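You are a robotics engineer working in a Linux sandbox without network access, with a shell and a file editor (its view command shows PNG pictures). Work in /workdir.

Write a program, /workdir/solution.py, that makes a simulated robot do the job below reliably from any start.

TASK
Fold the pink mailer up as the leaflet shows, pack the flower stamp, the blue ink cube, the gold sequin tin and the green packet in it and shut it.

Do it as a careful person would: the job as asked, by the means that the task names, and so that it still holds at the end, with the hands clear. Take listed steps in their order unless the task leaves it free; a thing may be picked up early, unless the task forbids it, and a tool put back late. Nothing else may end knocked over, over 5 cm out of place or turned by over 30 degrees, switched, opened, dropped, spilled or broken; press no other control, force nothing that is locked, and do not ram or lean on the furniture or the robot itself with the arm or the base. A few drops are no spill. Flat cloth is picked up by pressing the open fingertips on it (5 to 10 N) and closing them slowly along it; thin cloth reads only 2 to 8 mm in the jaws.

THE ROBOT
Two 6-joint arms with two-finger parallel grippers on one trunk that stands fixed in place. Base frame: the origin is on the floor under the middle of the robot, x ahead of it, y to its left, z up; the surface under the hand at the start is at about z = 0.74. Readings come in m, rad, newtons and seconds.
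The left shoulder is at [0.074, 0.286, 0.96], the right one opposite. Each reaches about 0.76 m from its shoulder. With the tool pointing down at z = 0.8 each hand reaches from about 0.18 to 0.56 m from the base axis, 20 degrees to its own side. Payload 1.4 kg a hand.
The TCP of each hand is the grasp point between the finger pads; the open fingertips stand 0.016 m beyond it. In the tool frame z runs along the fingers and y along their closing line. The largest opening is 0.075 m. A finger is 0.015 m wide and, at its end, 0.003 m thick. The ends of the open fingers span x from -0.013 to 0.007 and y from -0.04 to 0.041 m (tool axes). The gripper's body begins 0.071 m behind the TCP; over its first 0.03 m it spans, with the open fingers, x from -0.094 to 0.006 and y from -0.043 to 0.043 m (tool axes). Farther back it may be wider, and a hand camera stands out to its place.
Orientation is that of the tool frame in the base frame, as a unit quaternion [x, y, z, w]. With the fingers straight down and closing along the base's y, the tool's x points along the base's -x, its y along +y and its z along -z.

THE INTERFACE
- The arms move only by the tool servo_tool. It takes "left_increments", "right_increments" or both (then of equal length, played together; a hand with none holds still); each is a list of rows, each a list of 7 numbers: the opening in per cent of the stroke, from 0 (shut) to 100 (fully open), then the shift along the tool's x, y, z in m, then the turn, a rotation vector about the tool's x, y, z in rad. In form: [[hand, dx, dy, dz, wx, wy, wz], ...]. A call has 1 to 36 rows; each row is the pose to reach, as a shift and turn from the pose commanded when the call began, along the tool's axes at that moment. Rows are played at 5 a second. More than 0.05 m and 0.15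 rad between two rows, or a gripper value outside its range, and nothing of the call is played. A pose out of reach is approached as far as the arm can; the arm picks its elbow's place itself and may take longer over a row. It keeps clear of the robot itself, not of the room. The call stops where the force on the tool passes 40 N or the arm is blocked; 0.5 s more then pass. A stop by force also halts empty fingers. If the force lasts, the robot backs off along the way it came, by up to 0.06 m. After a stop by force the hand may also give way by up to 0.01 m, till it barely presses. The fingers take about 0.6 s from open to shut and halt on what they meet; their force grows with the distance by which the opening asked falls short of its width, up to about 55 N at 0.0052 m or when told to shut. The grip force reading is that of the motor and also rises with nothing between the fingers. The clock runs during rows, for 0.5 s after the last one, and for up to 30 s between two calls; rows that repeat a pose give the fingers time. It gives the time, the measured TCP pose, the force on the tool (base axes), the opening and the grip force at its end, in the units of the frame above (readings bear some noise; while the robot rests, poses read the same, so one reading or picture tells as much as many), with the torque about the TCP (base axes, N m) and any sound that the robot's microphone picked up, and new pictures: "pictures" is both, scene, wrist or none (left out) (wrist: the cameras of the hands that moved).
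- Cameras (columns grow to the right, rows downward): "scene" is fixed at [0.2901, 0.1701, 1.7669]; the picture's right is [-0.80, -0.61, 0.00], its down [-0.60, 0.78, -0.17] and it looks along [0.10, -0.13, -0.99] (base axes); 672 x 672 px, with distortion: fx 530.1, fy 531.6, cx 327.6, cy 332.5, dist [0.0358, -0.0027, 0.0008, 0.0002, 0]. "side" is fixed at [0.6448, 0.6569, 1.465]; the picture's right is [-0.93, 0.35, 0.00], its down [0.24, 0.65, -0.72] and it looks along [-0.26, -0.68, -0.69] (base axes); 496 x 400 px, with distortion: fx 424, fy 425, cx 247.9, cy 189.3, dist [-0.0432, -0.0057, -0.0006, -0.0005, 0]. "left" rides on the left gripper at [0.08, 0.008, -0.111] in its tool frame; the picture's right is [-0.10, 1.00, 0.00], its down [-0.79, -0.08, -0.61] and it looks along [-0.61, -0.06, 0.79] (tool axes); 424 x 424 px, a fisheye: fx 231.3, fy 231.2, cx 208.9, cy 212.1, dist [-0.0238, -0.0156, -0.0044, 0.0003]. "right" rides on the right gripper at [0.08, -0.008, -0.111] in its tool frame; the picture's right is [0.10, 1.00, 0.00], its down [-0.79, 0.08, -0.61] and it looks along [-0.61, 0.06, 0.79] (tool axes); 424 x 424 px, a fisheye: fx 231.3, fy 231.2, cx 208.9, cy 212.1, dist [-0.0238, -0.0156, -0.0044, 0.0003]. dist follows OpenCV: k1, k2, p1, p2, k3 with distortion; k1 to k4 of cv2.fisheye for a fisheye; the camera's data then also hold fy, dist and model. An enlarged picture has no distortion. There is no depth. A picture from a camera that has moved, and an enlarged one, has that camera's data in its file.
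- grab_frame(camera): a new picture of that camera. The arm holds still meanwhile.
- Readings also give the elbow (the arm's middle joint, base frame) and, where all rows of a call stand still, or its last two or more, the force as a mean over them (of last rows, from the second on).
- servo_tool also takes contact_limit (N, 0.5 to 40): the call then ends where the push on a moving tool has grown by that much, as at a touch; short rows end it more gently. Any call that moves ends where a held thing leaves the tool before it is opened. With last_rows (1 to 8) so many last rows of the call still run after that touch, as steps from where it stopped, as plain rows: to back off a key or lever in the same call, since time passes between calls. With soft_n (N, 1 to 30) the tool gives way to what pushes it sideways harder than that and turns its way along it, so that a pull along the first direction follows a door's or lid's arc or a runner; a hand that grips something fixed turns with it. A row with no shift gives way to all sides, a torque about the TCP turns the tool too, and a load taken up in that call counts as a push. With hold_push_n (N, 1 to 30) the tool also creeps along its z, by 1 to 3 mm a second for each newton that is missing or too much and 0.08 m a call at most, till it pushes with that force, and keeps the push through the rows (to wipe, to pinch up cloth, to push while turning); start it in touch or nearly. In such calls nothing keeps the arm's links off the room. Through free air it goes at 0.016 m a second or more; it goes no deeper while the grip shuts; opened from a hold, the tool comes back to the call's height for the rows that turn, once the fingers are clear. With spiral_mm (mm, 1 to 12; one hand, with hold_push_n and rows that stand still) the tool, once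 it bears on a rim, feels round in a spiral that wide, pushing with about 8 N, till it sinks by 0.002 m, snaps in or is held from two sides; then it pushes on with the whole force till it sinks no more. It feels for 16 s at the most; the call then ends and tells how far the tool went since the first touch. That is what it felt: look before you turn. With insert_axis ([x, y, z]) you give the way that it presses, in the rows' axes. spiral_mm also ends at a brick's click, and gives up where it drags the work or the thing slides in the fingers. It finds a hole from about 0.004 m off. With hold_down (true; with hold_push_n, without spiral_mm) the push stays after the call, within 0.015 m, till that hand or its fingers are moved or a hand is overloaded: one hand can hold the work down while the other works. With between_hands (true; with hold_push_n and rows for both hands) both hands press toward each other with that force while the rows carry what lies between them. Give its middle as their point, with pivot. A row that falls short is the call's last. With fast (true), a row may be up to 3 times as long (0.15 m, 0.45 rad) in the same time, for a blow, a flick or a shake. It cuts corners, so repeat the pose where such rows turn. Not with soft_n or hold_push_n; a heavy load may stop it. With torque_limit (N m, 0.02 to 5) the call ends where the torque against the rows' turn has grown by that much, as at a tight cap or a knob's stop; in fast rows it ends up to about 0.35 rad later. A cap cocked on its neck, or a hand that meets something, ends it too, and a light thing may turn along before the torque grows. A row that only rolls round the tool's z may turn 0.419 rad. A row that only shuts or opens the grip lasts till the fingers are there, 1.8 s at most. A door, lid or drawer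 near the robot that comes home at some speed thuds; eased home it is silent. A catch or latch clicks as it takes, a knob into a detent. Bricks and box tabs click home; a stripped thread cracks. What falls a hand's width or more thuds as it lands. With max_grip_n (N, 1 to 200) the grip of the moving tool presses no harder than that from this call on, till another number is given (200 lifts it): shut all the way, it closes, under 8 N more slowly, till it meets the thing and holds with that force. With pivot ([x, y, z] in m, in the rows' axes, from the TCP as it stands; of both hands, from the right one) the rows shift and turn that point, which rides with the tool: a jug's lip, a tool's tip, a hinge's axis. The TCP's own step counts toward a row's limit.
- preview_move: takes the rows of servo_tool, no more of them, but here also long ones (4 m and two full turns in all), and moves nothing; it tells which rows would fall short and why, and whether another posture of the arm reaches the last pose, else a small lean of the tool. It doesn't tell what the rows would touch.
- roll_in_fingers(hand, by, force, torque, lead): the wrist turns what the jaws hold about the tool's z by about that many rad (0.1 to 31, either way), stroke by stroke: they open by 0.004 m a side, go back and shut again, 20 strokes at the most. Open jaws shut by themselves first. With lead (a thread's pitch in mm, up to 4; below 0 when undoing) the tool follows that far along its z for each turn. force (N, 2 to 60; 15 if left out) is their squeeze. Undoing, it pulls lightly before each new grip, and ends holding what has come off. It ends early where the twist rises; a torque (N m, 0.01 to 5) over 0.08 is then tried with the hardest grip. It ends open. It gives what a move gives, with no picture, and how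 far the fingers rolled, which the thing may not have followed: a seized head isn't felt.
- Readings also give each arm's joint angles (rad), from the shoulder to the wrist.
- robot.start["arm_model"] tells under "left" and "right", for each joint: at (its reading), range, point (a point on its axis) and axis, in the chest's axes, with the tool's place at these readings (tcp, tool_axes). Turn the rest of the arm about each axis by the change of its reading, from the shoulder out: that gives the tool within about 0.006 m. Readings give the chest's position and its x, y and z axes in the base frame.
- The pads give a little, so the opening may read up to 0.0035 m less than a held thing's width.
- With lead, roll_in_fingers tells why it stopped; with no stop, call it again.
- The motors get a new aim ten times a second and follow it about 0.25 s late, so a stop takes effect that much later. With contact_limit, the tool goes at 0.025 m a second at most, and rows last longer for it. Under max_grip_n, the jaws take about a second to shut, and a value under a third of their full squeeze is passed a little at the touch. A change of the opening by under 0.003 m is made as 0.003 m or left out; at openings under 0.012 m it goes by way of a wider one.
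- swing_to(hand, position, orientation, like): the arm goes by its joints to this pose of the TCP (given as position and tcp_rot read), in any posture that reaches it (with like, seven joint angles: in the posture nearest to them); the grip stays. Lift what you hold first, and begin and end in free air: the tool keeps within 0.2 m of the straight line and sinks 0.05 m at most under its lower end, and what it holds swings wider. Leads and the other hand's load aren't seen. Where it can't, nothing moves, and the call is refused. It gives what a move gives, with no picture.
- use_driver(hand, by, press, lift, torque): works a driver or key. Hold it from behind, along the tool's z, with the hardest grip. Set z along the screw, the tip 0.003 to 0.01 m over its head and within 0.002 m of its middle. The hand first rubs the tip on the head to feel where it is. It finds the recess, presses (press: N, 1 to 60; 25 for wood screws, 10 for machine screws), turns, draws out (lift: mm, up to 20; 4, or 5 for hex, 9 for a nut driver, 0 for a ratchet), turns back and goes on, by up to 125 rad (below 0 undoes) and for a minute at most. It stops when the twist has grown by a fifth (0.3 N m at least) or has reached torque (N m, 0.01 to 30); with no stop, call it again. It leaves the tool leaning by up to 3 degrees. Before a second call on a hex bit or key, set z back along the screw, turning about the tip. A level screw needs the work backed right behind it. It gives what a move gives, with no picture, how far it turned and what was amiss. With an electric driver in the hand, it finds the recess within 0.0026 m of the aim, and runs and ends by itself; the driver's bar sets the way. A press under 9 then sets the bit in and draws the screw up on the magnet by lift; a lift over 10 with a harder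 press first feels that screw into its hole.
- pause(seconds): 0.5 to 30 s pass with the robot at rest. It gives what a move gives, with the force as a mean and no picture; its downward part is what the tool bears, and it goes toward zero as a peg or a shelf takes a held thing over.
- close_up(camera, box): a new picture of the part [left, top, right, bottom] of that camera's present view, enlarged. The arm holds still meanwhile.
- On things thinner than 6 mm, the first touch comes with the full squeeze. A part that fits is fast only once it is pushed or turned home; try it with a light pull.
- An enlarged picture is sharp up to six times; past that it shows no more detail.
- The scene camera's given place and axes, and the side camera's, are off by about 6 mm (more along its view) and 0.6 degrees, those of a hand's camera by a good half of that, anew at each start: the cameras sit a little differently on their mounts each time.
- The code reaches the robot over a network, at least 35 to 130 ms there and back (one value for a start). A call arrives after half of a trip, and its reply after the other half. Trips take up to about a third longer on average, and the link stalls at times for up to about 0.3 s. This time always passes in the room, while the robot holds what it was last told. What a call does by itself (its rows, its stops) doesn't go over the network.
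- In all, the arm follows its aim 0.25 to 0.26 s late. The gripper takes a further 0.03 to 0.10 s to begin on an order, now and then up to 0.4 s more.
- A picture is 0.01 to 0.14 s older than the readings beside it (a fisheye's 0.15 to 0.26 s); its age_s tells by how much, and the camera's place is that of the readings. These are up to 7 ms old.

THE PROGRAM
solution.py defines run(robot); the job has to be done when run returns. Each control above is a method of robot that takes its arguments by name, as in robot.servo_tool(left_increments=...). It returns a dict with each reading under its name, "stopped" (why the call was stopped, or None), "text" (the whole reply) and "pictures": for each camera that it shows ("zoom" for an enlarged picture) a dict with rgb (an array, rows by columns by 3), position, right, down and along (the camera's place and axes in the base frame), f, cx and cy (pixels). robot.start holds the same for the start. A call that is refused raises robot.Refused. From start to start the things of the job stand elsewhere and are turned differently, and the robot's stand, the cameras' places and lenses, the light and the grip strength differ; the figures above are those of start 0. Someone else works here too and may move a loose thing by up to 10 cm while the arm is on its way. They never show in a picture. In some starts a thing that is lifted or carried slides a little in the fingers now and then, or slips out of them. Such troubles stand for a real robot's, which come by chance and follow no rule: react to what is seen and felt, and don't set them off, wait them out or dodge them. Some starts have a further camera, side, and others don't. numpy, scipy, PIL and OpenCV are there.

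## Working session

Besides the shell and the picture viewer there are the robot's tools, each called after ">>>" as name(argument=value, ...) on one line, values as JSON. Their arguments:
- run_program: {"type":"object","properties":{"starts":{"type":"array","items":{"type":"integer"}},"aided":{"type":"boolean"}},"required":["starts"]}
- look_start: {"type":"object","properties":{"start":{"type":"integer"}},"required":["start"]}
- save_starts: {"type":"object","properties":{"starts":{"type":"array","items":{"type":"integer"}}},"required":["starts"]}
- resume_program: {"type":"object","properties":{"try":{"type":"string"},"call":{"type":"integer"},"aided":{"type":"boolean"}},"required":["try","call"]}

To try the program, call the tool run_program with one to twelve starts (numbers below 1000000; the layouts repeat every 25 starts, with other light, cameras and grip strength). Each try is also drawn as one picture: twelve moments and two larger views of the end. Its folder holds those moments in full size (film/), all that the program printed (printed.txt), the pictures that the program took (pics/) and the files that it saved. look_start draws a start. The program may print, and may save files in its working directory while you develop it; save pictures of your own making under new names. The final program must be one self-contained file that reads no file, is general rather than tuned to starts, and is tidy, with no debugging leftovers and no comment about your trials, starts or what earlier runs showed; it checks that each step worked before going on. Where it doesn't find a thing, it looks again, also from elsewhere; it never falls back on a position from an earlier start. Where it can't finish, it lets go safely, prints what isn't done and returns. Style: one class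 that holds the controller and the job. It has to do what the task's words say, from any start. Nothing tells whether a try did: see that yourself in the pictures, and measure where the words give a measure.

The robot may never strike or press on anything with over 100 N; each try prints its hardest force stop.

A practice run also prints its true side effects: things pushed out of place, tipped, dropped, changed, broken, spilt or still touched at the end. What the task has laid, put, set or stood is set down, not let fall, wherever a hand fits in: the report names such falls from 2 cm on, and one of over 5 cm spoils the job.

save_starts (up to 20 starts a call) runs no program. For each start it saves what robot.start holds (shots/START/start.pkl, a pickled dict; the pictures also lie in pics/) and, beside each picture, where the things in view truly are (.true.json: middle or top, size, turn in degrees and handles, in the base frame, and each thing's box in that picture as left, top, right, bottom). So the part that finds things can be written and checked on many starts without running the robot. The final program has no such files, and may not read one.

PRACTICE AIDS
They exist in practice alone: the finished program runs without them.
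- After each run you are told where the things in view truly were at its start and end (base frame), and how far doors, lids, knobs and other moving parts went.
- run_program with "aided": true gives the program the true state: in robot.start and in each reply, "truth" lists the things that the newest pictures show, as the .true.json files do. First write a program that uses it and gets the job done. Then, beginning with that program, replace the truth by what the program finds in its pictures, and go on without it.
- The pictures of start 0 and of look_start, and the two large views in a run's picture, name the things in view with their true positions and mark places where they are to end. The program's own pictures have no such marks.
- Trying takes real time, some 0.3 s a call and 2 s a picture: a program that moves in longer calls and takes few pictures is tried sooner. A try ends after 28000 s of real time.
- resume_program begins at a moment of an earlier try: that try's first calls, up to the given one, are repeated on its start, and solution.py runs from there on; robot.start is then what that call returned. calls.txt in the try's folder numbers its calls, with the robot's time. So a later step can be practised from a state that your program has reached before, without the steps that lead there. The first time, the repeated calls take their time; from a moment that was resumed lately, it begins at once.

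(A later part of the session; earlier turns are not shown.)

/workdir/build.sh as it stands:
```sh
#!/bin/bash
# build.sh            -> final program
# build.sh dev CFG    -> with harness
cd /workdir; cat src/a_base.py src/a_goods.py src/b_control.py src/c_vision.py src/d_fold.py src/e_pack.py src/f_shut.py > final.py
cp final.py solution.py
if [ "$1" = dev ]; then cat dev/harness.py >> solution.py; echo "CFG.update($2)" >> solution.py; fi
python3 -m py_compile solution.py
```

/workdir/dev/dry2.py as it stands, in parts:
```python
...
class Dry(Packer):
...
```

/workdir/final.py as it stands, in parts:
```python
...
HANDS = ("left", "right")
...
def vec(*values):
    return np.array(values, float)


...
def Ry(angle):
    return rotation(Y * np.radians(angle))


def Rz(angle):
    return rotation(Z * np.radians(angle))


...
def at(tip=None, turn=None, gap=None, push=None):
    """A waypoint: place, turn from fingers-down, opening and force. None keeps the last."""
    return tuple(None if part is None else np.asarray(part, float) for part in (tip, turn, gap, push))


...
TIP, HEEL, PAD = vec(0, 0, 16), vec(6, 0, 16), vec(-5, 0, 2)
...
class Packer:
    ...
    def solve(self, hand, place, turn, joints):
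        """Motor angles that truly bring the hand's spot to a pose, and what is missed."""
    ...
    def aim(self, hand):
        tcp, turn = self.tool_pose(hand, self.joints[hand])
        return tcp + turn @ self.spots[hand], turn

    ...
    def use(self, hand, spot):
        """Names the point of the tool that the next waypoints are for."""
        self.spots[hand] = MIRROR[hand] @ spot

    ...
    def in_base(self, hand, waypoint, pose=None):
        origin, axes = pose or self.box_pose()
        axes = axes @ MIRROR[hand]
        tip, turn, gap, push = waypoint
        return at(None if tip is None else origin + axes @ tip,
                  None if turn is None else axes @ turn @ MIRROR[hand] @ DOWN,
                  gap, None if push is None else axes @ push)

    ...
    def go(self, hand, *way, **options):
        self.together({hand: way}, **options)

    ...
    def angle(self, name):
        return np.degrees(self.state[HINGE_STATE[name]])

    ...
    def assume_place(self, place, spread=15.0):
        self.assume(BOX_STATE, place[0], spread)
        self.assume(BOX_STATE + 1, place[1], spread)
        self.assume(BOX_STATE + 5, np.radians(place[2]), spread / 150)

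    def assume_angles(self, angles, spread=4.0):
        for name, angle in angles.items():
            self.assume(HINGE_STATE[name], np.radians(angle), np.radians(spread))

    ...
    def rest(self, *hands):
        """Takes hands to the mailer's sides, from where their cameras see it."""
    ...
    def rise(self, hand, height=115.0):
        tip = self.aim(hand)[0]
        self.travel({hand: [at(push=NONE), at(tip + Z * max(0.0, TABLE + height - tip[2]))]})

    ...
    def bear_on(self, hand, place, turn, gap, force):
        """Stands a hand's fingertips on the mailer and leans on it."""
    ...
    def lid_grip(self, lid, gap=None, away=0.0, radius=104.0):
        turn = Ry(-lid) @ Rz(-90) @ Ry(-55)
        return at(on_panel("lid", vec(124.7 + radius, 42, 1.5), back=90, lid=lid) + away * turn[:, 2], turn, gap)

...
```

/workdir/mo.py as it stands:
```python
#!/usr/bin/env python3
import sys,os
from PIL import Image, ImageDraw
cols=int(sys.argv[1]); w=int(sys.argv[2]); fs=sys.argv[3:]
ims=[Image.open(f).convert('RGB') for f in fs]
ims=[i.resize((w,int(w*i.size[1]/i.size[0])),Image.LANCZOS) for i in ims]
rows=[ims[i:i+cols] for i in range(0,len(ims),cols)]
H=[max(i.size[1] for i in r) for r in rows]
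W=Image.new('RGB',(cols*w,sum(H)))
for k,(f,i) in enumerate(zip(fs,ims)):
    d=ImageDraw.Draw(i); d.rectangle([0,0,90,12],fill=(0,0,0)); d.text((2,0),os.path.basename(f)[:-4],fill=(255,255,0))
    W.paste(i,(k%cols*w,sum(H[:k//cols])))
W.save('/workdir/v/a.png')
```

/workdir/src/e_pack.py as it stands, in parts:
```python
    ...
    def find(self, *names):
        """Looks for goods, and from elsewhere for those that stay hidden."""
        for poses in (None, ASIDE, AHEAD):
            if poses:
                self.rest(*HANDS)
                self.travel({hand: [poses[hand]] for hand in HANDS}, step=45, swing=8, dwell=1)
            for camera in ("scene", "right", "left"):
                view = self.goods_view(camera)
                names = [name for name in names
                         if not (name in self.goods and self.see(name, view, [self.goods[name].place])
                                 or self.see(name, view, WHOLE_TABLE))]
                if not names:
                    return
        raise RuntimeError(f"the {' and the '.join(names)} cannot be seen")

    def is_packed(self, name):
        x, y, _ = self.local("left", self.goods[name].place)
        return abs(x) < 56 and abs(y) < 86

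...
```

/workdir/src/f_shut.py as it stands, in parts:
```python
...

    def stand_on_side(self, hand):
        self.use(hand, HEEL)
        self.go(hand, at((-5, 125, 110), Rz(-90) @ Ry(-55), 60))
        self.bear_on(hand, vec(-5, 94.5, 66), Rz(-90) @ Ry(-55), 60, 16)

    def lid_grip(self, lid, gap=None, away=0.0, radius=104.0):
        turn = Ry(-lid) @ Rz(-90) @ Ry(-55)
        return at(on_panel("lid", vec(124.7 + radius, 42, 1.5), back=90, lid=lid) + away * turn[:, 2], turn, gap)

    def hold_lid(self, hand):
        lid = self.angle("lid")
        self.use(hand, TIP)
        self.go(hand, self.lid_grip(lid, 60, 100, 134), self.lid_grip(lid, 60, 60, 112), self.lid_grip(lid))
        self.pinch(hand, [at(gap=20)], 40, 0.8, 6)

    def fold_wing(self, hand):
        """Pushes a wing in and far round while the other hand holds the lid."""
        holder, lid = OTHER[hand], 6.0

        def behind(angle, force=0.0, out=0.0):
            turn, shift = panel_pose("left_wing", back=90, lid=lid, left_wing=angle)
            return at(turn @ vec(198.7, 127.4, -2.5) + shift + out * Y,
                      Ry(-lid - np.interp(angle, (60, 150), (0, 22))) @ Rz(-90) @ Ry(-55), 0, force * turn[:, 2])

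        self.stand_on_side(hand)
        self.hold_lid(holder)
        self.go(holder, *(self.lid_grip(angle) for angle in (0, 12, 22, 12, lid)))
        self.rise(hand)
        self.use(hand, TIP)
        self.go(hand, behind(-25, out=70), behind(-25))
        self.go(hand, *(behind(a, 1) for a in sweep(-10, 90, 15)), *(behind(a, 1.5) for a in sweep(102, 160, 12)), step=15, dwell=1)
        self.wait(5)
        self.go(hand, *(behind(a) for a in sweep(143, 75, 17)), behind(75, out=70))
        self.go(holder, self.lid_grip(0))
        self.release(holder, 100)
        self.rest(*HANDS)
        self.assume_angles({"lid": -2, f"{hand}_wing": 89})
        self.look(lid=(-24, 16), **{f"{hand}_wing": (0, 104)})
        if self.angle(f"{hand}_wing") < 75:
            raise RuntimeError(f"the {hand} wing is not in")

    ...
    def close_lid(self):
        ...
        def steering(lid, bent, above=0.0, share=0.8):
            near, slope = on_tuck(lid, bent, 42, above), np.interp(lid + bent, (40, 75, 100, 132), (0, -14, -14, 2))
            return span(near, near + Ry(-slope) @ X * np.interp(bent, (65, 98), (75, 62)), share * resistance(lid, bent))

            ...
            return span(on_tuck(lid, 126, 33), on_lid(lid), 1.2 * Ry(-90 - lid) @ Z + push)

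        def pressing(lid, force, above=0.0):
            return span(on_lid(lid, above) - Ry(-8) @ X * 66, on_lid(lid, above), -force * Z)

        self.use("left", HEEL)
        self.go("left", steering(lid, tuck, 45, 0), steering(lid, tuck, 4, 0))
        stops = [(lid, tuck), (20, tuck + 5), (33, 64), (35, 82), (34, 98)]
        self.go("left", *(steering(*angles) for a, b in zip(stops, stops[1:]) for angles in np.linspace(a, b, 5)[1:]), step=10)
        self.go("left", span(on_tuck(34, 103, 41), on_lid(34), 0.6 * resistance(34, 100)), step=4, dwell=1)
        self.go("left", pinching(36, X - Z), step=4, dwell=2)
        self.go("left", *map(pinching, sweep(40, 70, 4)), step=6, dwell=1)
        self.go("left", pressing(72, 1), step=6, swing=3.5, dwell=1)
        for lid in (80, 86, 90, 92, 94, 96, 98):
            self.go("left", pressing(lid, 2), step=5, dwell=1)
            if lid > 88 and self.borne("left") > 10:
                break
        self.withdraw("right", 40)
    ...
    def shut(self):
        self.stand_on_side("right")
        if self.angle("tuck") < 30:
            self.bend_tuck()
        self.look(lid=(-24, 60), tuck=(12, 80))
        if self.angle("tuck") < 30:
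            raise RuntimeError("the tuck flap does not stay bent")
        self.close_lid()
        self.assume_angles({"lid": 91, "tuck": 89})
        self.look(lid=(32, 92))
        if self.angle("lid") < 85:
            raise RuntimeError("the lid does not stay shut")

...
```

```bash
cd /workdir; cat > dev/g9.py <<'EOF'
exec(open('/workdir/dev/dry2.py').read().split("if __name__")[0])
d=Dry(); d.assume_angles(dict(front=90,back=90))
for h in HANDS:
  for x,y in((390,60),(405,60),(420,60),(405,90)):
    d.assume_place(vec(x,y,8)); d.rest(*HANDS); d.use(h,TIP); out=[]
    for lid in(-30,-24,-18,-10,0,22):
        q=d.solve(h,*d.aim(h),vec(0,.7,1.6,.9,1.57,0))[0]; r=[]
        for w in(d.lid_grip(lid,60,100,134),d.lid_grip(lid,60,60,112),d.lid_grip(lid)):
            for _ in range(3): q,s,a=d.solve(h,*d.in_base(h,w)[:2],q)
            r.append(f'{s:.0f}/{a:.0f}')
        out.append(f'{lid}: '+' '.join(r)+str(np.degrees(q[2:]).astype(int)))
    print(h,x,y,' | '.join(out))
EOF
python3 dev/g9.py
```

```text
left 390 60 -30: 3/29 45/8 0/0[ 41  86  29 -65] | -24: 0/10 0/3 0/0[ 59  71  31 -64] | -18: 0/6 0/0 0/0[ 73  60  32 -62] | -10: 0/0 0/0 0/0[ 88  46  35 -61] | 0: 0/0 0/0 0/0[104  30  38 -59] | 22: 0/0 0/0 0/0[135  -2  48 -59]
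left 405 60 -30: 1/17 2/19 0/2[ 35  86  29 -63] | -24: 3/31 0/4 0/0[ 50  76  31 -64] | -18: 0/7 0/0 0/0[ 66  63  32 -63] | -10: 0/0 0/0 0/0[ 83  48  35 -61] | 0: 0/0 0/0 0/0[100  32  38 -60] | 22: 0/0 0/0 0/0[132  -2  47 -60]
left 420 60 -30: 1/20 0/10 0/4[ 31  84  29 -60] | -24: 1/16 1/18 0/0[ 39  82  31 -64] | -18: 0/8 0/1 0/0[ 59  67  32 -63] | -10: 0/1 0/0 0/0[ 77  51  35 -62] | 0: 0/0 0/0 0/0[ 95  33  38 -61] | 22: 0/0 0/0 0/0[128  -1  47 -61]
left 405 90 -30: 1/23 3/30 0/4[ 40  86  30 -67] | -24: 5/39 0/7 0/0[ 47  83  31 -71] | -18: 0/9 0/2 0/0[ 64  70  32 -69] | -10: 0/3 0/0 0/0[ 81  55  34 -68] | 0: 0/0 0/0 0/0[ 99  38  36 -67] | 22: 0/0 0/0 0/0[132   2  44 -66]
right 390 60 -30: 0/26 0/19 0/13[ 31  63  28 -43] | -24: 0/20 0/14 0/9[ 31  67  30 -50] | -18: 0/14 0/8 0/4[ 31  72  32 -57] | -10: 0/7 0/0 0/0[ 49  62  35 -60] | 0: 0/0 0/0 0/0[ 76  40  38 -60] | 22: 0/0 0/0 0/0[114   1  47 -61]
right 405 60 -30: 0/28 0/22 0/16[ 31  59  28 -40] | -24: 0/23 0/16 0/11[ 31  63  30 -48] | -18: 0/17 0/11 0/6[ 31  68  32 -54] | -10: 0/8 0/3 0/0[ 37  68  35 -62] | 0: 0/0 0/0 0/0[ 70  43  38 -61] | 22: 0/0 0/0 0/0[110   3  46 -62]
right 420 60 -30: 0/31 0/24 0/18[ 31  54  28 -37] | -24: 0/25 0/19 0/14[ 31  59  30 -45] | -18: 0/19 0/14 0/9[ 31  63  32 -52] | -10: 0/11 0/6 0/2[ 31  69  35 -61] | 0: 0/0 0/0 0/0[ 63  47  38 -62] | 22: 0/0 0/0 0/0[106   6  45 -63]
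right 405 90 -30: 0/28 0/22 0/17[ 31  51  28 -33] | -24: 0/23 0/17 0/12[ 31  56  31 -41] | -18: 23/30 0/11 0/7[ 31  61  33 -48] | -10: 0/9 0/4 0/0[ 31  66  35 -56] | 0: 0/0 0/0 0/0[ 66  41  39 -56] | 22: 0/0 0/0 0/0[106   2  49 -58]
```

```bash
cd /workdir; python3 - <<'EOF'
s=open('src/f_shut.py').read()
s=s.replace("        turn = Ry(-lid) @ Rz(-90) @ Ry(-55)\n","        turn = Ry(-max(lid, -10)) @ Rz(-90) @ Ry(-55)\n")
open('src/f_shut.py','w').write(s)
s=open('src/e_pack.py').read()
s=s.replace("""        raise RuntimeError(f"the {' and the '.join(names)} cannot be seen")
""","""        if not all(name in self.goods and self.is_packed(name) for name in names):
            raise RuntimeError(f"the {' and the '.join(names)} cannot be seen")
""")
open('src/e_pack.py','w').write(s)
EOF
./build.sh; python3 dev/g9.py | cut -c1-130; ./build.sh dev "resume=('094_start21',14),retry=False,trace=[14,15,16]"
```

```text
left 390 60 -30: 0/2 0/0 0/0[ 77  50  34 -63] | -24: 0/1 0/0 0/0[ 80  49  35 -62] | -18: 0/0 0/0 0/0[ 84  48  35 -62] | -10: 0/0 0
left 405 60 -30: 0/3 0/0 0/0[ 71  53  34 -63] | -24: 0/2 0/0 0/0[ 74  52  34 -63] | -18: 0/2 0/0 0/0[ 78  50  35 -62] | -10: 0/0 0
left 420 60 -30: 1/17 0/0 0/0[ 64  56  34 -64] | -24: 0/3 0/0 0/0[ 68  55  34 -63] | -18: 0/3 0/0 0/0[ 72  53  35 -63] | -10: 0/1 
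left 405 90 -30: 0/5 0/0 0/0[ 69  59  34 -70] | -24: 0/5 0/0 0/0[ 72  58  34 -69] | -18: 0/4 0/0 0/0[ 76  57  34 -69] | -10: 0/3 0
right 390 60 -30: 0/12 0/6 0/2[ 31  67  35 -60] | -24: 0/10 0/4 0/0[ 31  70  35 -61] | -18: 0/8 0/3 0/0[ 39  66  35 -61] | -10: 0/
right 405 60 -30: 0/14 0/8 0/4[ 31  63  35 -58] | -24: 0/13 0/7 0/3[ 31  66  35 -59] | -18: 0/11 0/5 0/1[ 31  69  35 -61] | -10: 0
right 420 60 -30: 0/17 0/11 0/7[ 31  59  35 -55] | -24: 0/15 0/10 0/6[ 31  62  35 -57] | -18: 0/14 0/8 0/4[ 31  65  35 -58] | -10:
right 405 90 -30: 0/15 0/9 0/6[ 31  56  36 -52] | -24: 0/13 0/8 0/4[ 31  59  36 -53] | -18: 0/11 0/6 0/3[ 31  62  35 -54] | -10: 0
```

>>> resume_program(try="094_start21", call=336, aided=true)

```text
start 21: the program ran to its end; ended at 655 s after 63 calls; force stops 1, the hardest at 40 N; side effects: swap box lid is still touched; swap box right dust is still touched; swap box right roll is still touched; swap box flap is still touched; picture: runs/095_start21/film.png
truly, at the start (base frame, m): pink mailer middle [0.281, 0.224, 0.741], turned -58.0 degrees; flower stamp middle [0.259, -0.343, 0.757], turned -11.0 degrees; pink mailer inside top [0.284, 0.226, 0.743], turned -58.0 degrees; blue ink cube middle [0.28, -0.273, 0.757], turned -25.0 degrees; gold sequin tin middle [0.302, -0.202, 0.757], turned -17.0 degrees; green packet middle [0.323, -0.132, 0.757], turned -13.0 degrees; pink mailer right front ear middle [0.269, 0.071, 0.741], turned to -0.0 degrees (shut 90.0, open 0.0); pink mailer right outer wall middle [0.351, 0.114, 0.741], turned to 0.0 degrees (shut 90.0, open 0.0); pink mailer right wall top middle [0.37, 0.085, 0.741], turned to 0.0 degrees (shut 90.0, open 0.0); swap goods board middle [0.291, -0.238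, 0.744], turned -17.0 degrees; pink mailer right inner wall middle [0.388, 0.056, 0.741], turned to 0.0 degrees (shut 90.0, open 0.0); pink mailer front wall middle [0.203, 0.174, 0.741], turned to 0.0 degrees (shut 90.0, open 0.0); pink mailer right back ear middle [0.424, 0.17, 0.741], turned to 0.0 degrees (shut 90.0, open 0.0); pink mailer back wall middle [0.36, 0.274, 0.741], turned to -0.0 degrees (shut 90.0, open 0.0); pink mailer left front ear middle [0.138, 0.278, 0.741], turned to -0.0 degrees (shut 90.0, open 0.0); pink mailer left outer wall middle [0.211, 0.334, 0.741], turned to 0.0 degrees (shut 90.0, open 0.0)
truly, at the end (base frame, m): pink mailer middle [0.422, 0.073, 0.741], turned -78.0 degrees; flower stamp middle [0.446, 0.114, 0.751], turned 12.0 degrees; blue ink cube middle [0.464, 0.048, 0.751], turned -76.0 degrees; gold sequin tin middle [0.385, 0.101, 0.751], turned -30.0 degrees; green packet middle [0.398, 0.033, 0.751], turned -77.0 degrees; pink mailer right wall top middle [0.442, -0.02, 0.804], turned to 93.9 degrees (shut 90.0, open 0.0); pink mailer lid middle [0.45, 0.079, 0.854], turned to 34.3 degrees (shut 90.0, open 0.0); pink mailer right lid wing middle [0.448, -0.006, 0.842], turned to 100.9 degrees (shut 90.0, open 0.0); pink mailer tuck flap middle [0.39, 0.066, 0.898], turned to 68.1 degrees (shut 90.0, open 0.0); pink mailer right outer wall middle [0.443, -0.023, 0.773], turned to 89.6 degrees (shut 90.0, open 0.0); pink mailer right inner wall middle [0.441, -0.016, 0.773], turned to 85.4 degrees (shut 90.0, open 0.0); pink mailer left lid wing middle [0.412, 0.16, 0.842], turned to 90.3 degrees (shut 90.0, open 0.0); pink mailer front wall middle [0.362, 0.06, 0.773], turned to 90.2 degrees (shut 90.0, open 0.0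); pink mailer back wall middle [0.482, 0.086, 0.773], turned to 89.8 degrees (shut 90.0, open 0.0); pink mailer left wall top middle [0.402, 0.166, 0.804], turned to 93.0 degrees (shut 90.0, open 0.0); pink mailer left inner wall middle [0.403, 0.163, 0.773], turned to 86.3 degrees (shut 90.0, open 0.0)
truly, parts that move: pink mailer right front ear turns from 90 (shut) to 0 (open) degrees: -0 at the start, -0 to 89.6 on the way, 89.6 at the end; pink mailer right outer wall turns from 90 (shut) to 0 (open) degrees: 0 at the start, 0 to 90.3 on the way, 89.6 at the end; pink mailer right wall top turns from 90 (shut) to 0 (open) degrees: 0 at the start, 0 to 95.4 on the way, 93.9 at the end; pink mailer right inner wall turns from 90 (shut) to 0 (open) degrees: 0 at the start, 0 to 88.7 on the way, 85.4 at the end; pink mailer front wall turns from 90 (shut) to 0 (open) degrees: 0 at the start, 0 to 90.2 on the way, 90.2 at the end; pink mailer right back ear turns from 90 (shut) to 0 (open) degrees: 0 at the start, 0 to 89.5 on the way, 89.5 at the end; pink mailer back wall turns from 90 (shut) to 0 (open) degrees: -0 at the start, -0 to 91.2 on the way, 89.8 at the end; pink mailer left front ear turns from 90 (shut) to 0 (open) degrees: -0 at the start, -0 to 89.5 on the way, 89.5 at the end
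== 14 the right wing @336 t=534.9 real=0
  look21 #356 share=0.90 box=[408.3  68.9   8.3] d=[-8.7 -2.1  0.3] tilt=0.0 lid=2/0 LT=86/93 RT=78/91 RW=100/89
== 15 the left wing @356 t=570.7 real=101
  look22 #376 share=0.90 box=[410.6  72.5   8.3] d=[-9.4 -1.5  0.3] tilt=0.0 lid=-0/0 LT=85/94 LW=87/90 RT=77/91 RW=101/89
== 16 shutting the lid @376 t=608.0 real=201
  look23 #390 share=0.87 box=[410.2  70.5   8.3] d=[-9.8 -3.5 -0.7] tilt=0.0 lid=-4/-3 tuck=43/44 LT=88/94 RT=77/91 RW=99/89
Trouble with shutting the lid: stopped in row 2 (left hand): the force on the tool passed its limit at 40 N (the readings are from after the stop); the commanded pose is now the measured one.
```

```bash
cd /workdir; cat > dev/lg.py <<'EOF'
import sys,re
# lg.py run from-step [to-step] : compact log
L=open(f'/workdir/runs/{sys.argv[1]}/log.txt').read().split('\n'); a=int(sys.argv[2]); b=int(sys.argv[3]) if len(sys.argv)>3 else a
keep=sys.argv[4].split(',') if len(sys.argv)>4 else None
cur=-1; out=[]
for l in L:
    m=re.match(r'== (\d+)',l)
    if m: cur=int(m[1])
    if not a<=cur<=b: continue
    if re.match(r' *[~^]|  File|    [a-z]|line \d|Traceback|     all',l) or not l.strip(): continue
    l=re.sub(r'\s+',' ',l).replace('[ ','[').replace(' ]',']'); l=re.sub(r'(-?\d+\.\d*)(?=[ \]])',lambda m:f'{float(m[1]):.0f}' if abs(float(m[1]))>=1.5 or not l.startswith(' see') and not l.startswith(' look') else m[1],l)
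    l=re.sub(r' t=\d+| q=\[.*?\]','',l) if l.startswith('#') else l
    if l.startswith(' true'):
        if keep: l=' '+' '.join(w for w in l.split(' ') if w.split('=')[0] in keep)+' '+l[l.find('['):]
        out[-1]+=' |'+l; continue
    if re.match(r'#\d+ (rest|rise|withdraw) ',l): out.append('#skip'); continue
    out.append(l)
print('\n'.join(l for l in out if not l.startswith('#skip')))
EOF
python3 dev/lg.py 095_start21 14 16 lid,tuck,RW,LW,RT
```

```text
== 14 the right wing @336 t=535 real=0
#337 stand_on_side r tip=[-3 -127 111] err=[2 -2 1] rot=0 F=[-0 -1 2] gap=60 | lid=-24 RT=91 [415 69 8 0]
#338 bear_on r tip=[-6 -96 74] err=[-1 -1 -0] rot=0 F=[1 -0 0] gap=60 | lid=-24 RT=91 [415 69 8 0]
#339 bear_on r tip=[-10 -94 64] err=[-5 0 -2] rot=0 F=[2 -0 6] gap=60 | lid=-24 RT=91 [415 69 8 0]
#340 bear_on r tip=[-13 -95 62] err=[-8 -1 -4] rot=1 F=[1 0 12] gap=60 | lid=-24 RT=91 [415 69 8 0]
#341 bear_on r tip=[-15 -94 61] err=[-10 0 -5] rot=2 F=[0 0 15] gap=60 | lid=-24 RT=91 [415 69 8 0]
#342 hold_lid l tip=[99 41 161] err=[-1 -1 -1] rot=0 F=[1 1 0] gap=59 | lid=-24 RT=91 [415 69 8 0]
#343 pinch l tip=[89 40 164] err=[-11 -2 2] rot=3 F=[-2 1 2] gap=2 | lid=-13 RT=91 [416 69 8 0]
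#344 fold_wing l tip=[49 41 168] err=[-2 -1 -0] rot=1 F=[-2 -0 -1] gap=2 | lid=6 RT=92 RW=-2 [412 69 10 1]
#346 fold_wing r tip=[75 -122 139] err=[1 0 -1] rot=0 F=[-0 0 -0] gap=0 | lid=6 RT=91 RW=-2 [413 70 9 0]
#347 fold_wing r tip=[38 -55 136] err=[2 -4 0] rot=1 F=[-2 -2 -1] gap=0 | lid=6 RT=91 RW=152 [417 73 9 1]
#349 fold_wing r tip=[16 -171 133] err=[-1 1 -1] rot=0 F=[-1 -0 -0] gap=0 | lid=6 RT=91 RW=89 [417 73 9 1]
#350 fold_wing l tip=[63 41 168] err=[1 -1 -1] rot=0 F=[-2 0 -0] gap=2 | RT=91 RW=89 [418 71 8 1]
#351 release l tip=[61 41 167] err=[-1 -1 -2] rot=0 F=[2 1 0] gap=32 | RT=91 RW=89 [417 71 8 0]
 look21 #356 share=0.90 box=[408 69 8] d=[-9 -2 0.3] tilt=0.0 lid=2/0 LT=86/93 RT=78/91 RW=100/89
== 15 the left wing @356 t=571 real=101
#357 stand_on_side l tip=[-5 127 110] err=[-0 2 -0] rot=0 F=[-1 -1 0] gap=60 | RT=91 RW=89 [417 71 8 0]
#358 bear_on l tip=[-6 94 75] err=[-1 -1 1] rot=0 F=[-0 0 0] gap=60 | RT=91 RW=89 [417 71 8 0]
#359 bear_on l tip=[-7 94 65] err=[-2 -1 -1] rot=0 F=[-0 -0 6] gap=60 | RT=91 RW=89 [417 71 8 0]
#360 bear_on l tip=[-9 94 63] err=[-4 -1 -3] rot=1 F=[2 -2 10] gap=60 | RT=91 RW=89 [417 73 9 0]
#361 bear_on l tip=[-10 94 62] err=[-5 -1 -4] rot=1 F=[0 -2 16] gap=60 | RT=91 RW=89 [417 73 9 0]
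#362 hold_lid r tip=[56 -42 169] err=[-2 0 1] rot=0 F=[-0 0 1] gap=60 | RT=91 RW=89 [417 73 9 0]
#363 pinch r tip=[57 -42 168] err=[-1 -0 -0] rot=0 F=[-1 -0 -1] gap=2 | lid=2 RT=91 RW=89 [417 73 9 0]
#364 fold_wing r tip=[49 -42 168] err=[-1 -0 0] rot=1 F=[-4 -1 0] gap=2 | lid=6 LW=-20 RT=91 RW=89 [416 72 7 0]
#366 fold_wing l tip=[86 128 141] err=[12 6 1] rot=3 F=[4 6 3] gap=0 | lid=5 LW=-34 RT=91 RW=89 [416 70 8 0]
#367 fold_wing l tip=[38 52 138] err=[2 1 1] rot=1 F=[-1 1 0] gap=0 | lid=6 LW=154 RT=91 RW=89 [422 70 8 0]
#369 fold_wing l tip=[15 173 134] err=[-1 1 -0] rot=0 F=[-1 -0 0] gap=0 | lid=6 LW=90 RT=91 RW=89 [421 71 8 0]
#370 fold_wing r tip=[62 -42 169] err=[0 -0 1] rot=0 F=[-2 1 0] gap=2 | LW=90 RT=91 RW=89 [420 74 8 0]
#371 release r tip=[62 -42 167] err=[0 -0 -2] rot=0 F=[1 -0 -0] gap=32 | LW=90 RT=91 RW=89 [420 74 8 0]
 look22 #376 share=0.90 box=[411 72 8] d=[-9 -2 0.3] tilt=0.0 lid=-0/0 LT=85/94 LW=87/90 RT=77/91 RW=101/89
== 16 shutting the lid @376 t=608 real=201
#377 stand_on_side r tip=[-5 -127 111] err=[-0 -2 1] rot=0 F=[1 -0 0] gap=60 | LW=90 RT=91 RW=89 [420 74 8 0]
#378 bear_on r tip=[-5 -96 75] err=[0 -1 1] rot=0 F=[1 -0 0] gap=60 | LW=90 RT=91 RW=92 [420 75 8 0]
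#379 bear_on r tip=[-9 -96 64] err=[-4 -1 -2] rot=1 F=[-1 0 7] gap=60 | LW=90 RT=91 RW=89 [420 75 8 0]
#380 bear_on r tip=[-13 -94 62] err=[-8 0 -4] rot=1 F=[-0 1 12] gap=60 | LW=90 RT=91 RW=89 [420 75 8 0]
#381 bear_on r tip=[-15 -95 61] err=[-10 -0 -5] rot=2 F=[1 1 15] gap=60 | LW=90 RT=91 RW=89 [420 75 8 0]
#382 bend_tuck l tip=[60 51 217] err=[-0 -1 1] rot=0 F=[-2 0 -0] gap=50 | LW=90 RT=91 RW=89 [420 75 8 0]
#383 pinch l tip=[60 52 216] err=[-0 -0 -0] rot=0 F=[1 0 -1] gap=2 | LW=90 RT=91 RW=89 [420 75 9 0]
#384 bend_tuck l tip=[48 49 189] err=[-1 -3 5] rot=1 F=[-2 1 -0] gap=2 | lid=-6 tuck=92 LW=90 RT=91 RW=89 [420 75 9 0]
#385 bend_tuck l tip=[57 51 209] err=[1 -1 0] rot=0 F=[-2 1 0] gap=2 | lid=-6 tuck=44 LW=90 RT=91 RW=89 [420 74 9 0]
#386 bend_tuck l tip=[56 52 208] err=[1 0 -0] rot=0 F=[0 1 1] gap=20 | lid=-3 tuck=44 LW=90 RT=91 RW=89 [420 74 9 0]
#387 bend_tuck l tip=[31 106 242] err=[1 -1 -1] rot=0 F=[0 0 -1] gap=20 | lid=-3 tuck=44 LW=90 RT=91 RW=89 [420 74 9 0]
 look23 #390 share=0.87 box=[410 70 8] d=[-10 -4 -0.7] tilt=0.0 lid=-4/-3 tuck=43/44 LT=88/94 RT=77/91 RW=99/89
#391 close_lid l tip=[82 -6 220] err=[0 -1 1] rot=0 F=[2 -0 -0] gap=75 | lid=-3 tuck=45 LW=90 RT=92 RW=89 [420 74 9 0]
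#392 close_lid l tip=[6 -6 137] err=[14 -1 0] rot=3 F=[2 -2 -0] gap=61 | lid=14 tuck=47 LW=90 RT=95 RW=94 [417 74 10 0]
#393 close_lid l tip=[12 -5 137] err=[22 -0 3] rot=5 F=[2 1 5] gap=49 | lid=12 tuck=48 LW=90 RT=95 RW=94 [416 73 10 0]
#394 close_lid l tip=[17 -4 136] err=[22 0 5] rot=6 F=[2 -1 7] gap=44 | lid=9 tuck=56 LW=90 RT=95 RW=93 [414 73 11 0]
#395 close_lid l tip=[11 -1 129] err=[41 4 46] rot=15 F=[16 -2 14] gap=44 | lid=21 tuck=88 LW=90 RT=95 RW=97 [404 75 13 2]
#396 close_lid l tip=[-21 -11 103] err=[30 -6 16] rot=8 F=[-3 4 16] gap=68 | lid=28 tuck=72 LW=90 RT=95 RW=101 [400 73 12 0]
#397 close_lid l tip=[-18 -9 95] err=[36 -4 19] rot=10 F=[-7 7 27] gap=68 | lid=36 tuck=72 LW=90 RT=95 RW=100 [400 73 12 0]
#398 close_lid l tip=[-15 -10 91] err=[41 -5 24] rot=11 F=[-11 10 33] gap=68 | lid=40 tuck=72 LW=90 RT=95 RW=101 [404 72 12 2]
 STOP 399 stopped in row 2 (left hand): the force on the tool passed its limit at 40 N (the readings are from after the stop); the
#399 close_lid l tip=[-0 -15 101] err=[0 0 0] rot=0 F=[-1 2 7] gap=65 | lid=34 tuck=68 LW=90 RT=94 RW=102 [422 73 12 0]
ravel
 {} if grip is None else {"max_grip_n": grip})
RuntimeError: stopped in row 2 (left hand): the force on the tool passed its limit at 40 N (the readings are from after the stop); the commanded pose is now the measured one
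```

View /workdir/runs/095_start21/film.png

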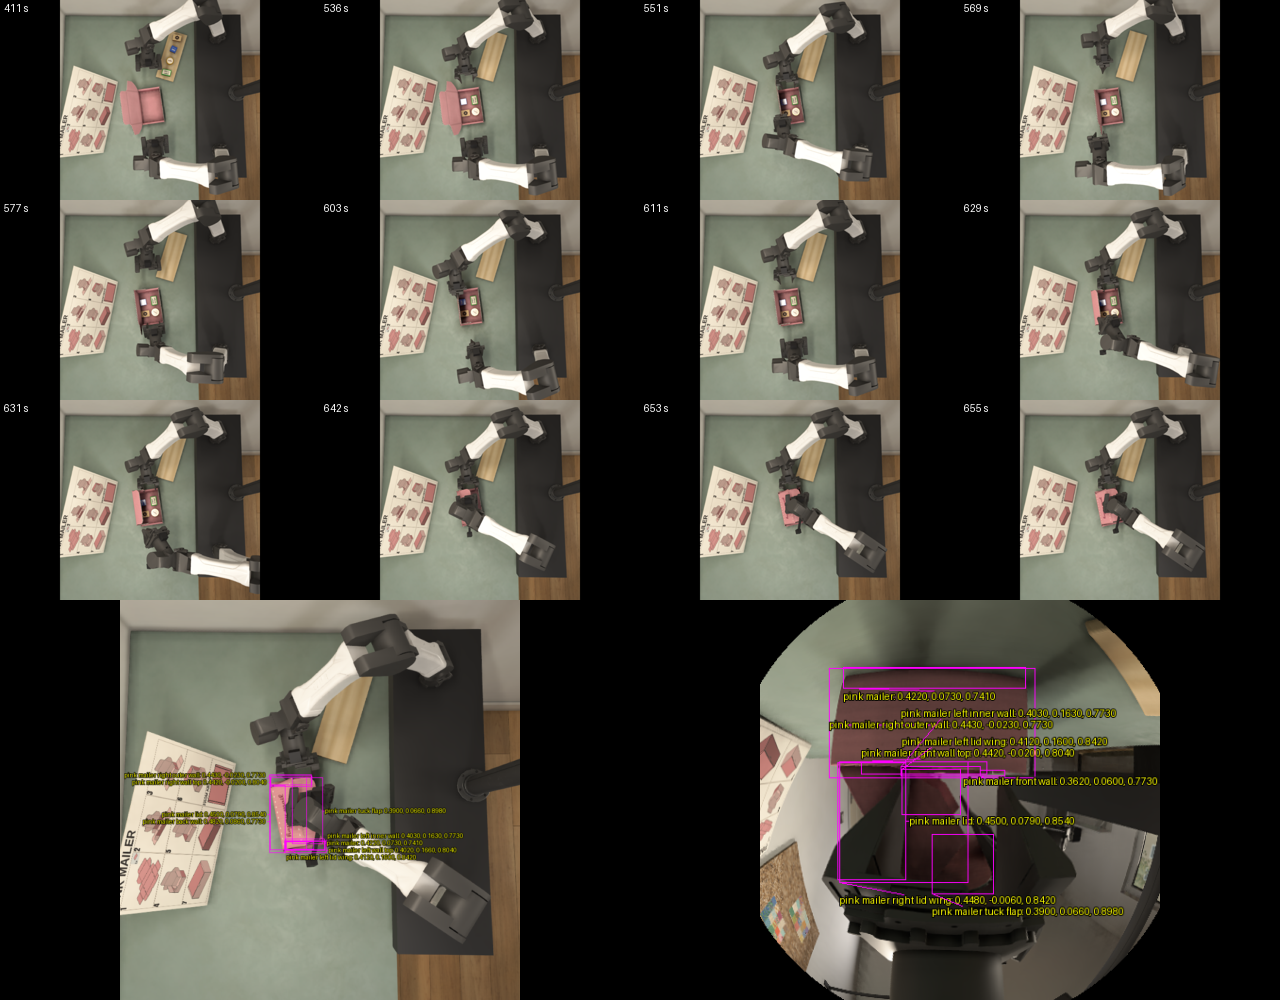

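```bash
cd /workdir; ls runs/095_start21/pics/*.png | tail -32 | xargs -n1 basename | tr '\n' ' '; grep -n "def stand\|def close\|def steer\|stand(" dev/prim*.py | head -20; ls runs | tail -22 | tr '\n' ' '
```

```text
428_scene.png 429_left.png 429_scene.png 430_left.png 430_scene.png 431_left.png 431_scene.png 432_left.png 432_scene.png 433_left.png 433_scene.png 434_scene.png 435_left.png 436_right.png 437_left.png 437_scene.png 438_left.png 438_scene.png 439_left.png 439_scene.png 440_left.png 440_scene.png 441_left.png 441_scene.png 442_left.png 442_scene.png 443_left.png 443_scene.png 444_left.png 444_scene.png 445_left.png 445_scene.png dev/prim4.py:60:def stand(d,h,O,N=22,x=-5,lean=30,gap=60):
dev/prim5.py:1:def stand(d,h,O,N=18,x=-5,lean=55,gap=60,y=96):
dev/prim5.py:18:def steer(d,h,O,y=30,w0=42):
dev/prim5.py:30:def steer(d,h,O,y=-15,w0=38):
080_start12 081_start12 082_start12 083_start12 084_start0 084_start11 084_start13 084_start5 085_start12 085_start13 085_start4 086_start4 087_start21 087_start4 088_start21 089_start21 090_start21 091_start21 092_start21 093_start21 094_start21 095_start21 
```

```bash
cd /workdir; sed -n 1,17p dev/prim5.py; sed -n 30,75p dev/prim5.py; python3 mo.py 3 424 runs/095_start21/pics/43{5_left,6_right,8_left}.png runs/095_start21/pics/44{0,1,2}_left.png
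```

```text
def stand(d,h,O,N=18,x=-5,lean=55,gap=60,y=96):
    d.off[h]=A(.006,0,.016); M=mir(h,Rz(-90)@Ry(-lean))
    one(d,h,mp(h,(x,y+30,110)),mp(h,(x,y,76)),M=M,g=gap/.75)
    F=N*.4; d.go(**{h:[W(d,mp(h,(x,y,66))),W(d,F=(0,0,-F))]},step=.005,hold=1,pictures='wrist'); d.angles(O)
    for k in range(4):
        f=d.F(h)[2]
        if f>N-3: break
        F+=min(8,(N-f)*.6); d.go(**{h:[W(d,F=(0,0,-F))]},pictures='wrist'); d.angles(O)
def tuckpt(L,t,w,y,n=0): return lidpt(L,119.1,y,b=90.5)+Ry(-L-t)@A(w,0,n)
def prefold(d,h,O,L1=80,top=96,lean=52):
    def w(t,gap,out=0):
        L=np.interp(t,(0,60),(90,L1)); M=Ry(90-L-t)@Rz(-90)@Ry(-lean); return W(d,mp(h,tuckpt(L,t,32,52)+M@UP*out),mir(h,M),gap/.75)
    d.go(**{h:[w(0,30)]},hold=1); d.go(**{h:[w(0,0)]},hold=4,max_grip_n=40,pictures='wrist'); d.angles(O)
    for lo,hi in((0,50),(50,top)):
        d.go(**{h:[w(t,0) for t in np.linspace(lo,hi,6)[1:]]},pictures='wrist',hold=1); d.angles(O)
    d.go(**{h:[w(t,0) for t in np.linspace(top,44,6)[1:]]},pictures='wrist'); d.angles(O)
    d.go(**{h:[w(44,20),w(44,20),w(44,20),w(44,20,70)]},pictures='both',max_grip_n=200); d.angles(O)
def steer(d,h,O,y=-15,w0=38):
    t=d.tang(); L0,t0=t['back']+t['lid'],t['tuck']; o=OTHER[h]; F0=d.force[o]@d.e.box()[1]
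    Mf=lambda a:mir(h,Ry(-np.interp(a,(-40,50,95),(0,5,22)))@Rz(-90)@Ry(-45))
    padoff(d,h,Mf(0),-X,100)
    def f(L,t):
        N=.0026*max(t-t0,0)/(w0/1000); T=(.0028*(.45*(L-90)+7)-N*(w0/1000+.119*np.cos(np.radians(t))))/(.119*np.sin(np.radians(t)))
        return Ry(-L-t)@A(T,0,N)
    def w(L,t,up=0,F=1): return W(d,mp(h,tuckpt(L,t,w0,y,-1.5-up)),Mf(L+t-180),100,F*f(L,t))
    d.go(**{h:[w(L0,t0,50,0)]}); d.go(**{h:[w(L0,t0,4,0)]},pictures='wrist'); d.angles(O)
    way=[(L0,t0),(112,t0+8),(132,75),(143,95),(147,112),(155,112),(161,112)]
    for a,b in zip(way,way[1:]):
        P=np.linspace(a,b,5)[1:]
        d.go(**{h:[w(*p) for p in P],o:[W(d,F=F0-.5*f(*p)*X) for p in P]},step=.01,pictures='both' if b[0]>145 else 'wrist'); d.angles(O)
    d.go(**{h:[w(161,100,0,.5),w(161,100,12,0)],o:[W(d,F=F0)]},step=.006,pictures='both'); d.angles(O)
    p=laim(d,h); one(d,h,p+A(-5,0,60),pictures='both'); d.angles(O)
def shut(d,h,O):
    d.off[h]=A(.006,0,.016); M=mir(h,Rz(-90)@Ry(-30)); t=d.tang()
    def w(L,up=0): return W(d,mp(h,lidpt(L,105,0,-1.5-up,b=90.5)),M,0)
    d.go(**{h:[w(150,30)]}); d.go(**{h:[w(160)]},pictures='wrist'); d.angles(O)
    for L in(168,174,178,181,184):
        d.go(**{h:[w(L)]},step=.006,hold=1,pictures='wrist'); d.angles(O)
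    d.call('pause',seconds=8)
    d.go(**{h:[w(178),w(172),w(172,60)]},step=.01,pictures='both'); d.angles(O)
    for k in range(3): d.call('pause',seconds=10); d.call('grab_frame',camera='scene'); d.angles(O)
def corner(d,h,O,y=10,lean=25,u=38):
    t=d.tang(); L0,t0=t['back']+t['lid'],t['tuck']; d.off[h]=A(.006,0,.016)
    P1=lambda L,t,w,up=0:tuckpt(L,t,w,y,-1.5-up)
    P2=lambda L,up=0:lidpt(L,119.1-u,y,-1.5-up,b=90.5)
    def span(a,b,F=0):
        v=b-a; return W(d,mp(h,(a+b)/2),mir(h,Ry(-np.degrees(np.arctan2(v[2],v[0])))@Rz(-90)@Ry(-lean)),np.linalg.norm(v)/.75,(0,0,-F))
    t1=t0+14; v=nrm(P2(136)-P1(136,t1,45))*75
    def push(L,t,up=0,F=0): a=P1(L,t,45,up); return span(a,a+v*np.interp(L,(100,125),(1,1))+UP*np.interp(L,(90,136),(15,0)),F)
    d.go(**{h:[push(L0,t0,45)]}); d.go(**{h:[push(L0,t0,4)]},pictures='wrist'); d.angles(O)
    for a,b in(((L0,t0),(112,t0+6)),((112,t0+6),(136,t1))):
        d.go(**{h:[push(*p,0,.8) for p in np.linspace(a,b,5)[1:]]},step=.01,pictures='wrist'); d.angles(O)
    way=[(136,t1,45),(141,78,42),(144,96,39),(146,115,35),(154,115,35),(162,115,35)]
    for a,b in zip(way,way[1:]):
        d.go(**{h:[span(P1(*p),P2(p[0]),1) for p in np.linspace(a,b,4)[1:]]},step=.006,pictures='both' if b[0]>145 else 'wrist',hold=1); d.angles(O)
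    def press(L,F=1,up=0): b=P2(L,up); return span(b-Ry(-8)@X*66,b,F)
    d.go(**{h:[press(162)]},step=.006,turn=.06,pictures='both',hold=1); d.angles(O)
    for L in(170,176,181,185):
        d.go(**{h:[press(L,2)]},step=.005,hold=1,pictures='wrist'); d.angles(O)
    d.call('pause',seconds=8)
    d.go(**{h:[press(178,0),press(172,0),press(172,0,70)]},step=.01,pictures='both'); d.angles(O)
    for k in range(2): d.call('pause',seconds=10); d.call('grab_frame',camera='scene'); d.angles(O)
def corner(d,h,O,y=-5,lean=35,u=38):
```

View /workdir/v/a.png

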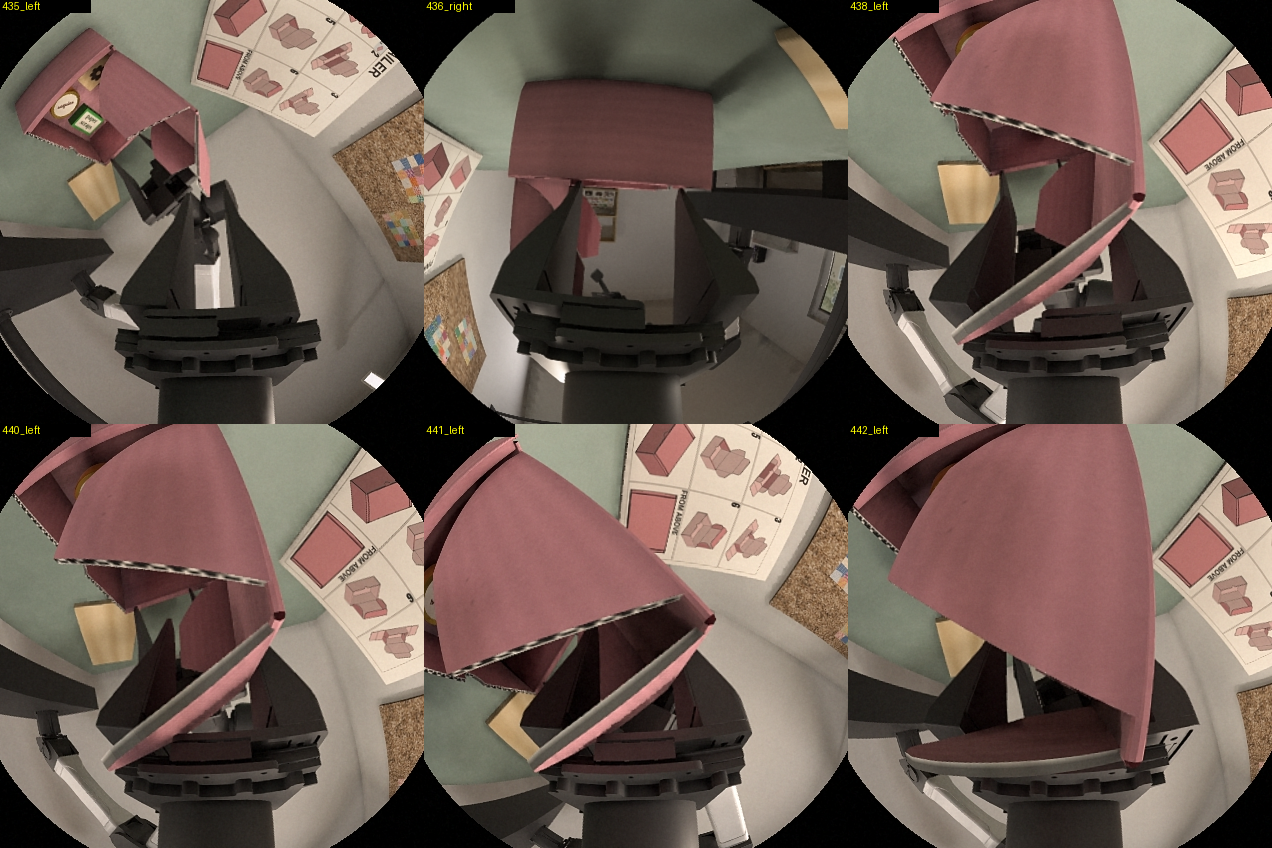

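```bash
cd /workdir; python3 - <<'EOF'
s=open('src/f_shut.py').read()
s=s.replace('''    def stand_on_side(self, hand):
        self.use(hand, HEEL)
        self.go(hand, at((-5, 125, 110), Rz(-90) @ Ry(-55), 60))
        self.bear_on(hand, vec(-5, 94.5, 66), Rz(-90) @ Ry(-55), 60, 16)
''','''    def stand_on_side(self, hand, x, gap):
        """Holds the box down by a side wall's top, leaning out of the wing's way."""
        turn = Rz(-90) @ Ry(-64)
        self.use(hand, HEEL)
        self.go(hand, at((x, 125, 110), turn, gap))
        self.bear_on(hand, vec(x, 95.5, 66), turn, gap, 15)
''')
s=s.replace('''        self.stand_on_side(hand)
        self.hold_lid(holder)
        self.go(holder, *(self.lid_grip(angle) for angle in (0, 12, 22, 12, lid)))
        self.rise(hand)
''','''        if self.angle("lid") < -8:
            self.stand_on_side(hand, -20, 44)
            self.hold_lid(holder)
            self.go(holder, *(self.lid_grip(angle) for angle in (0, 12, 22, 12, lid)))
            self.rise(hand)
        else:
            self.hold_lid(holder)
            self.go(holder, self.lid_grip(lid))
''')
s=s.replace('self.stand_on_side("right")','self.stand_on_side("right", 0, 60)')
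s=s.replace('''        self.go("left", *(steering(*angles) for a, b in zip(stops, stops[1:]) for angles in np.linspace(a, b, 5)[1:]), step=10)
''','''        for a, b in zip(stops, stops[1:]):
            self.go("left", *(steering(*angles) for angles in np.linspace(a, b, 5)[1:]), step=10)
''')
open('src/f_shut.py','w').write(s)
EOF
./build.sh dev "resume=('095_start21',16),retry=False,trace=[14,15,16]"
```

```text
(no output)
```

>>> resume_program(try="095_start21", call=376, aided=true)

```text
start 21: the program ran to its end; ended at 675 s after 36 calls; force stops 0; side effects: none; picture: runs/096_start21/film.png
truly, at the start (base frame, m): pink mailer middle [0.281, 0.224, 0.741], turned -58.0 degrees; flower stamp middle [0.259, -0.343, 0.757], turned -11.0 degrees; pink mailer inside top [0.284, 0.226, 0.743], turned -58.0 degrees; blue ink cube middle [0.28, -0.273, 0.757], turned -25.0 degrees; gold sequin tin middle [0.302, -0.202, 0.757], turned -17.0 degrees; green packet middle [0.323, -0.132, 0.757], turned -13.0 degrees; pink mailer right front ear middle [0.269, 0.071, 0.741], turned to -0.0 degrees (shut 90.0, open 0.0); pink mailer right outer wall middle [0.351, 0.114, 0.741], turned to 0.0 degrees (shut 90.0, open 0.0); pink mailer right wall top middle [0.37, 0.085, 0.741], turned to 0.0 degrees (shut 90.0, open 0.0); swap goods board middle [0.291, -0.238, 0.744], turned -17.0 degrees; pink mailer right inner wall middle [0.388, 0.056, 0.741], turned to 0.0 degrees (shut 90.0, open 0.0); pink mailer front wall middle [0.203, 0.174, 0.741], turned to 0.0 degrees (shut 90.0, open 0.0); pink mailer right back ear middle [0.424, 0.17, 0.741], turned to 0.0 degrees (shut 90.0, open 0.0); pink mailer back wall middle [0.36, 0.274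, 0.741], turned to -0.0 degrees (shut 90.0, open 0.0); pink mailer left front ear middle [0.138, 0.278, 0.741], turned to -0.0 degrees (shut 90.0, open 0.0); pink mailer left outer wall middle [0.211, 0.334, 0.741], turned to 0.0 degrees (shut 90.0, open 0.0)
truly, at the end (base frame, m): pink mailer middle [0.364, 0.089, 0.741], turned -92.0 degrees; flower stamp middle [0.383, 0.126, 0.751], turned 2.0 degrees; blue ink cube middle [0.398, 0.057, 0.751], turned -88.0 degrees; gold sequin tin middle [0.328, 0.122, 0.751], turned -39.0 degrees; green packet middle [0.323, 0.051, 0.751], turned -87.0 degrees; pink mailer left lid wing middle [0.394, 0.175, 0.861], turned to 90.2 degrees (shut 90.0, open 0.0); pink mailer left wall top middle [0.366, 0.184, 0.804], turned to 93.1 degrees (shut 90.0, open 0.0); pink mailer right lid wing middle [0.389, 0.001, 0.861], turned to 89.0 degrees (shut 90.0, open 0.0); pink mailer left outer wall middle [0.366, 0.187, 0.773], turned to 89.6 degrees (shut 90.0, open 0.0); pink mailer left inner wall middle [0.366, 0.18, 0.773], turned to 86.2 degrees (shut 90.0, open 0.0); pink mailer right wall top middle [0.361, -0.006, 0.804], turned to 93.7 degrees (shut 90.0, open 0.0); pink mailer right outer wall middle [0.361, -0.01, 0.773], turned to 89.6 degrees (shut 90.0, open 0.0); pink mailer right inner wall middle [0.361, -0.002, 0.773], turned to 85.6 degrees (shut 90.0, open 0.0); pink mailer lid middle [0.415, 0.088, 0.864], turned to 7.5 degrees (shut 90.0, open 0.0); pink mailer tuck flap middle [0.381, 0.088, 0.936], turned to 52.6 degrees (shut 90.0, open 0.0); swap goods board middle [0.291, -0.238, 0.744], turned -17.0 degrees
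truly, parts that move: pink mailer right front ear turns from 90 (shut) to 0 (open) degrees: -0 at the start, -0 to 89.6 on the way, 89.5 at the end; pink mailer right outer wall turns from 90 (shut) to 0 (open) degrees: 0 at the start, 0 to 90.3 on the way, 89.6 at the end; pink mailer right wall top turns from 90 (shut) to 0 (open) degrees: 0 at the start, 0 to 95.7 on the way, 93.7 at the end; pink mailer right inner wall turns from 90 (shut) to 0 (open) degrees: 0 at the start, 0 to 88.7 on the way, 85.6 at the end; pink mailer front wall turns from 90 (shut) to 0 (open) degrees: 0 at the start, 0 to 90.2 on the way, 90.2 at the end; pink mailer right back ear turns from 90 (shut) to 0 (open) degrees: 0 at the start, 0 to 0 on the way, 0 at the end; pink mailer back wall turns from 90 (shut) to 0 (open) degrees: -0 at the start, -0 to 91.2 on the way, 91.2 at the end; pink mailer left front ear turns from 90 (shut) to 0 (open) degrees: -0 at the start, -0 to -0 on the way, -0 at the end
== 16 shutting the lid @376 t=608.2 real=0
  look23 #390 share=0.88 box=[411.   68.6   7.8] d=[-9.  -5.4 -0.2] tilt=0.0 lid=-4/-3 tuck=43/44 LT=84/94 RT=82/91 RW=101/89
  look24 #412 share=0.89 box=[353.   86.1  -1.7] d=[-11.   -2.9   0.3] tilt=0.0 lid=34/8 tuck=89/53 LT=83/93 RT=81/94 RI=91/86 RW=102/89
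Trouble with shutting the lid: the lid does not stay shut.
```

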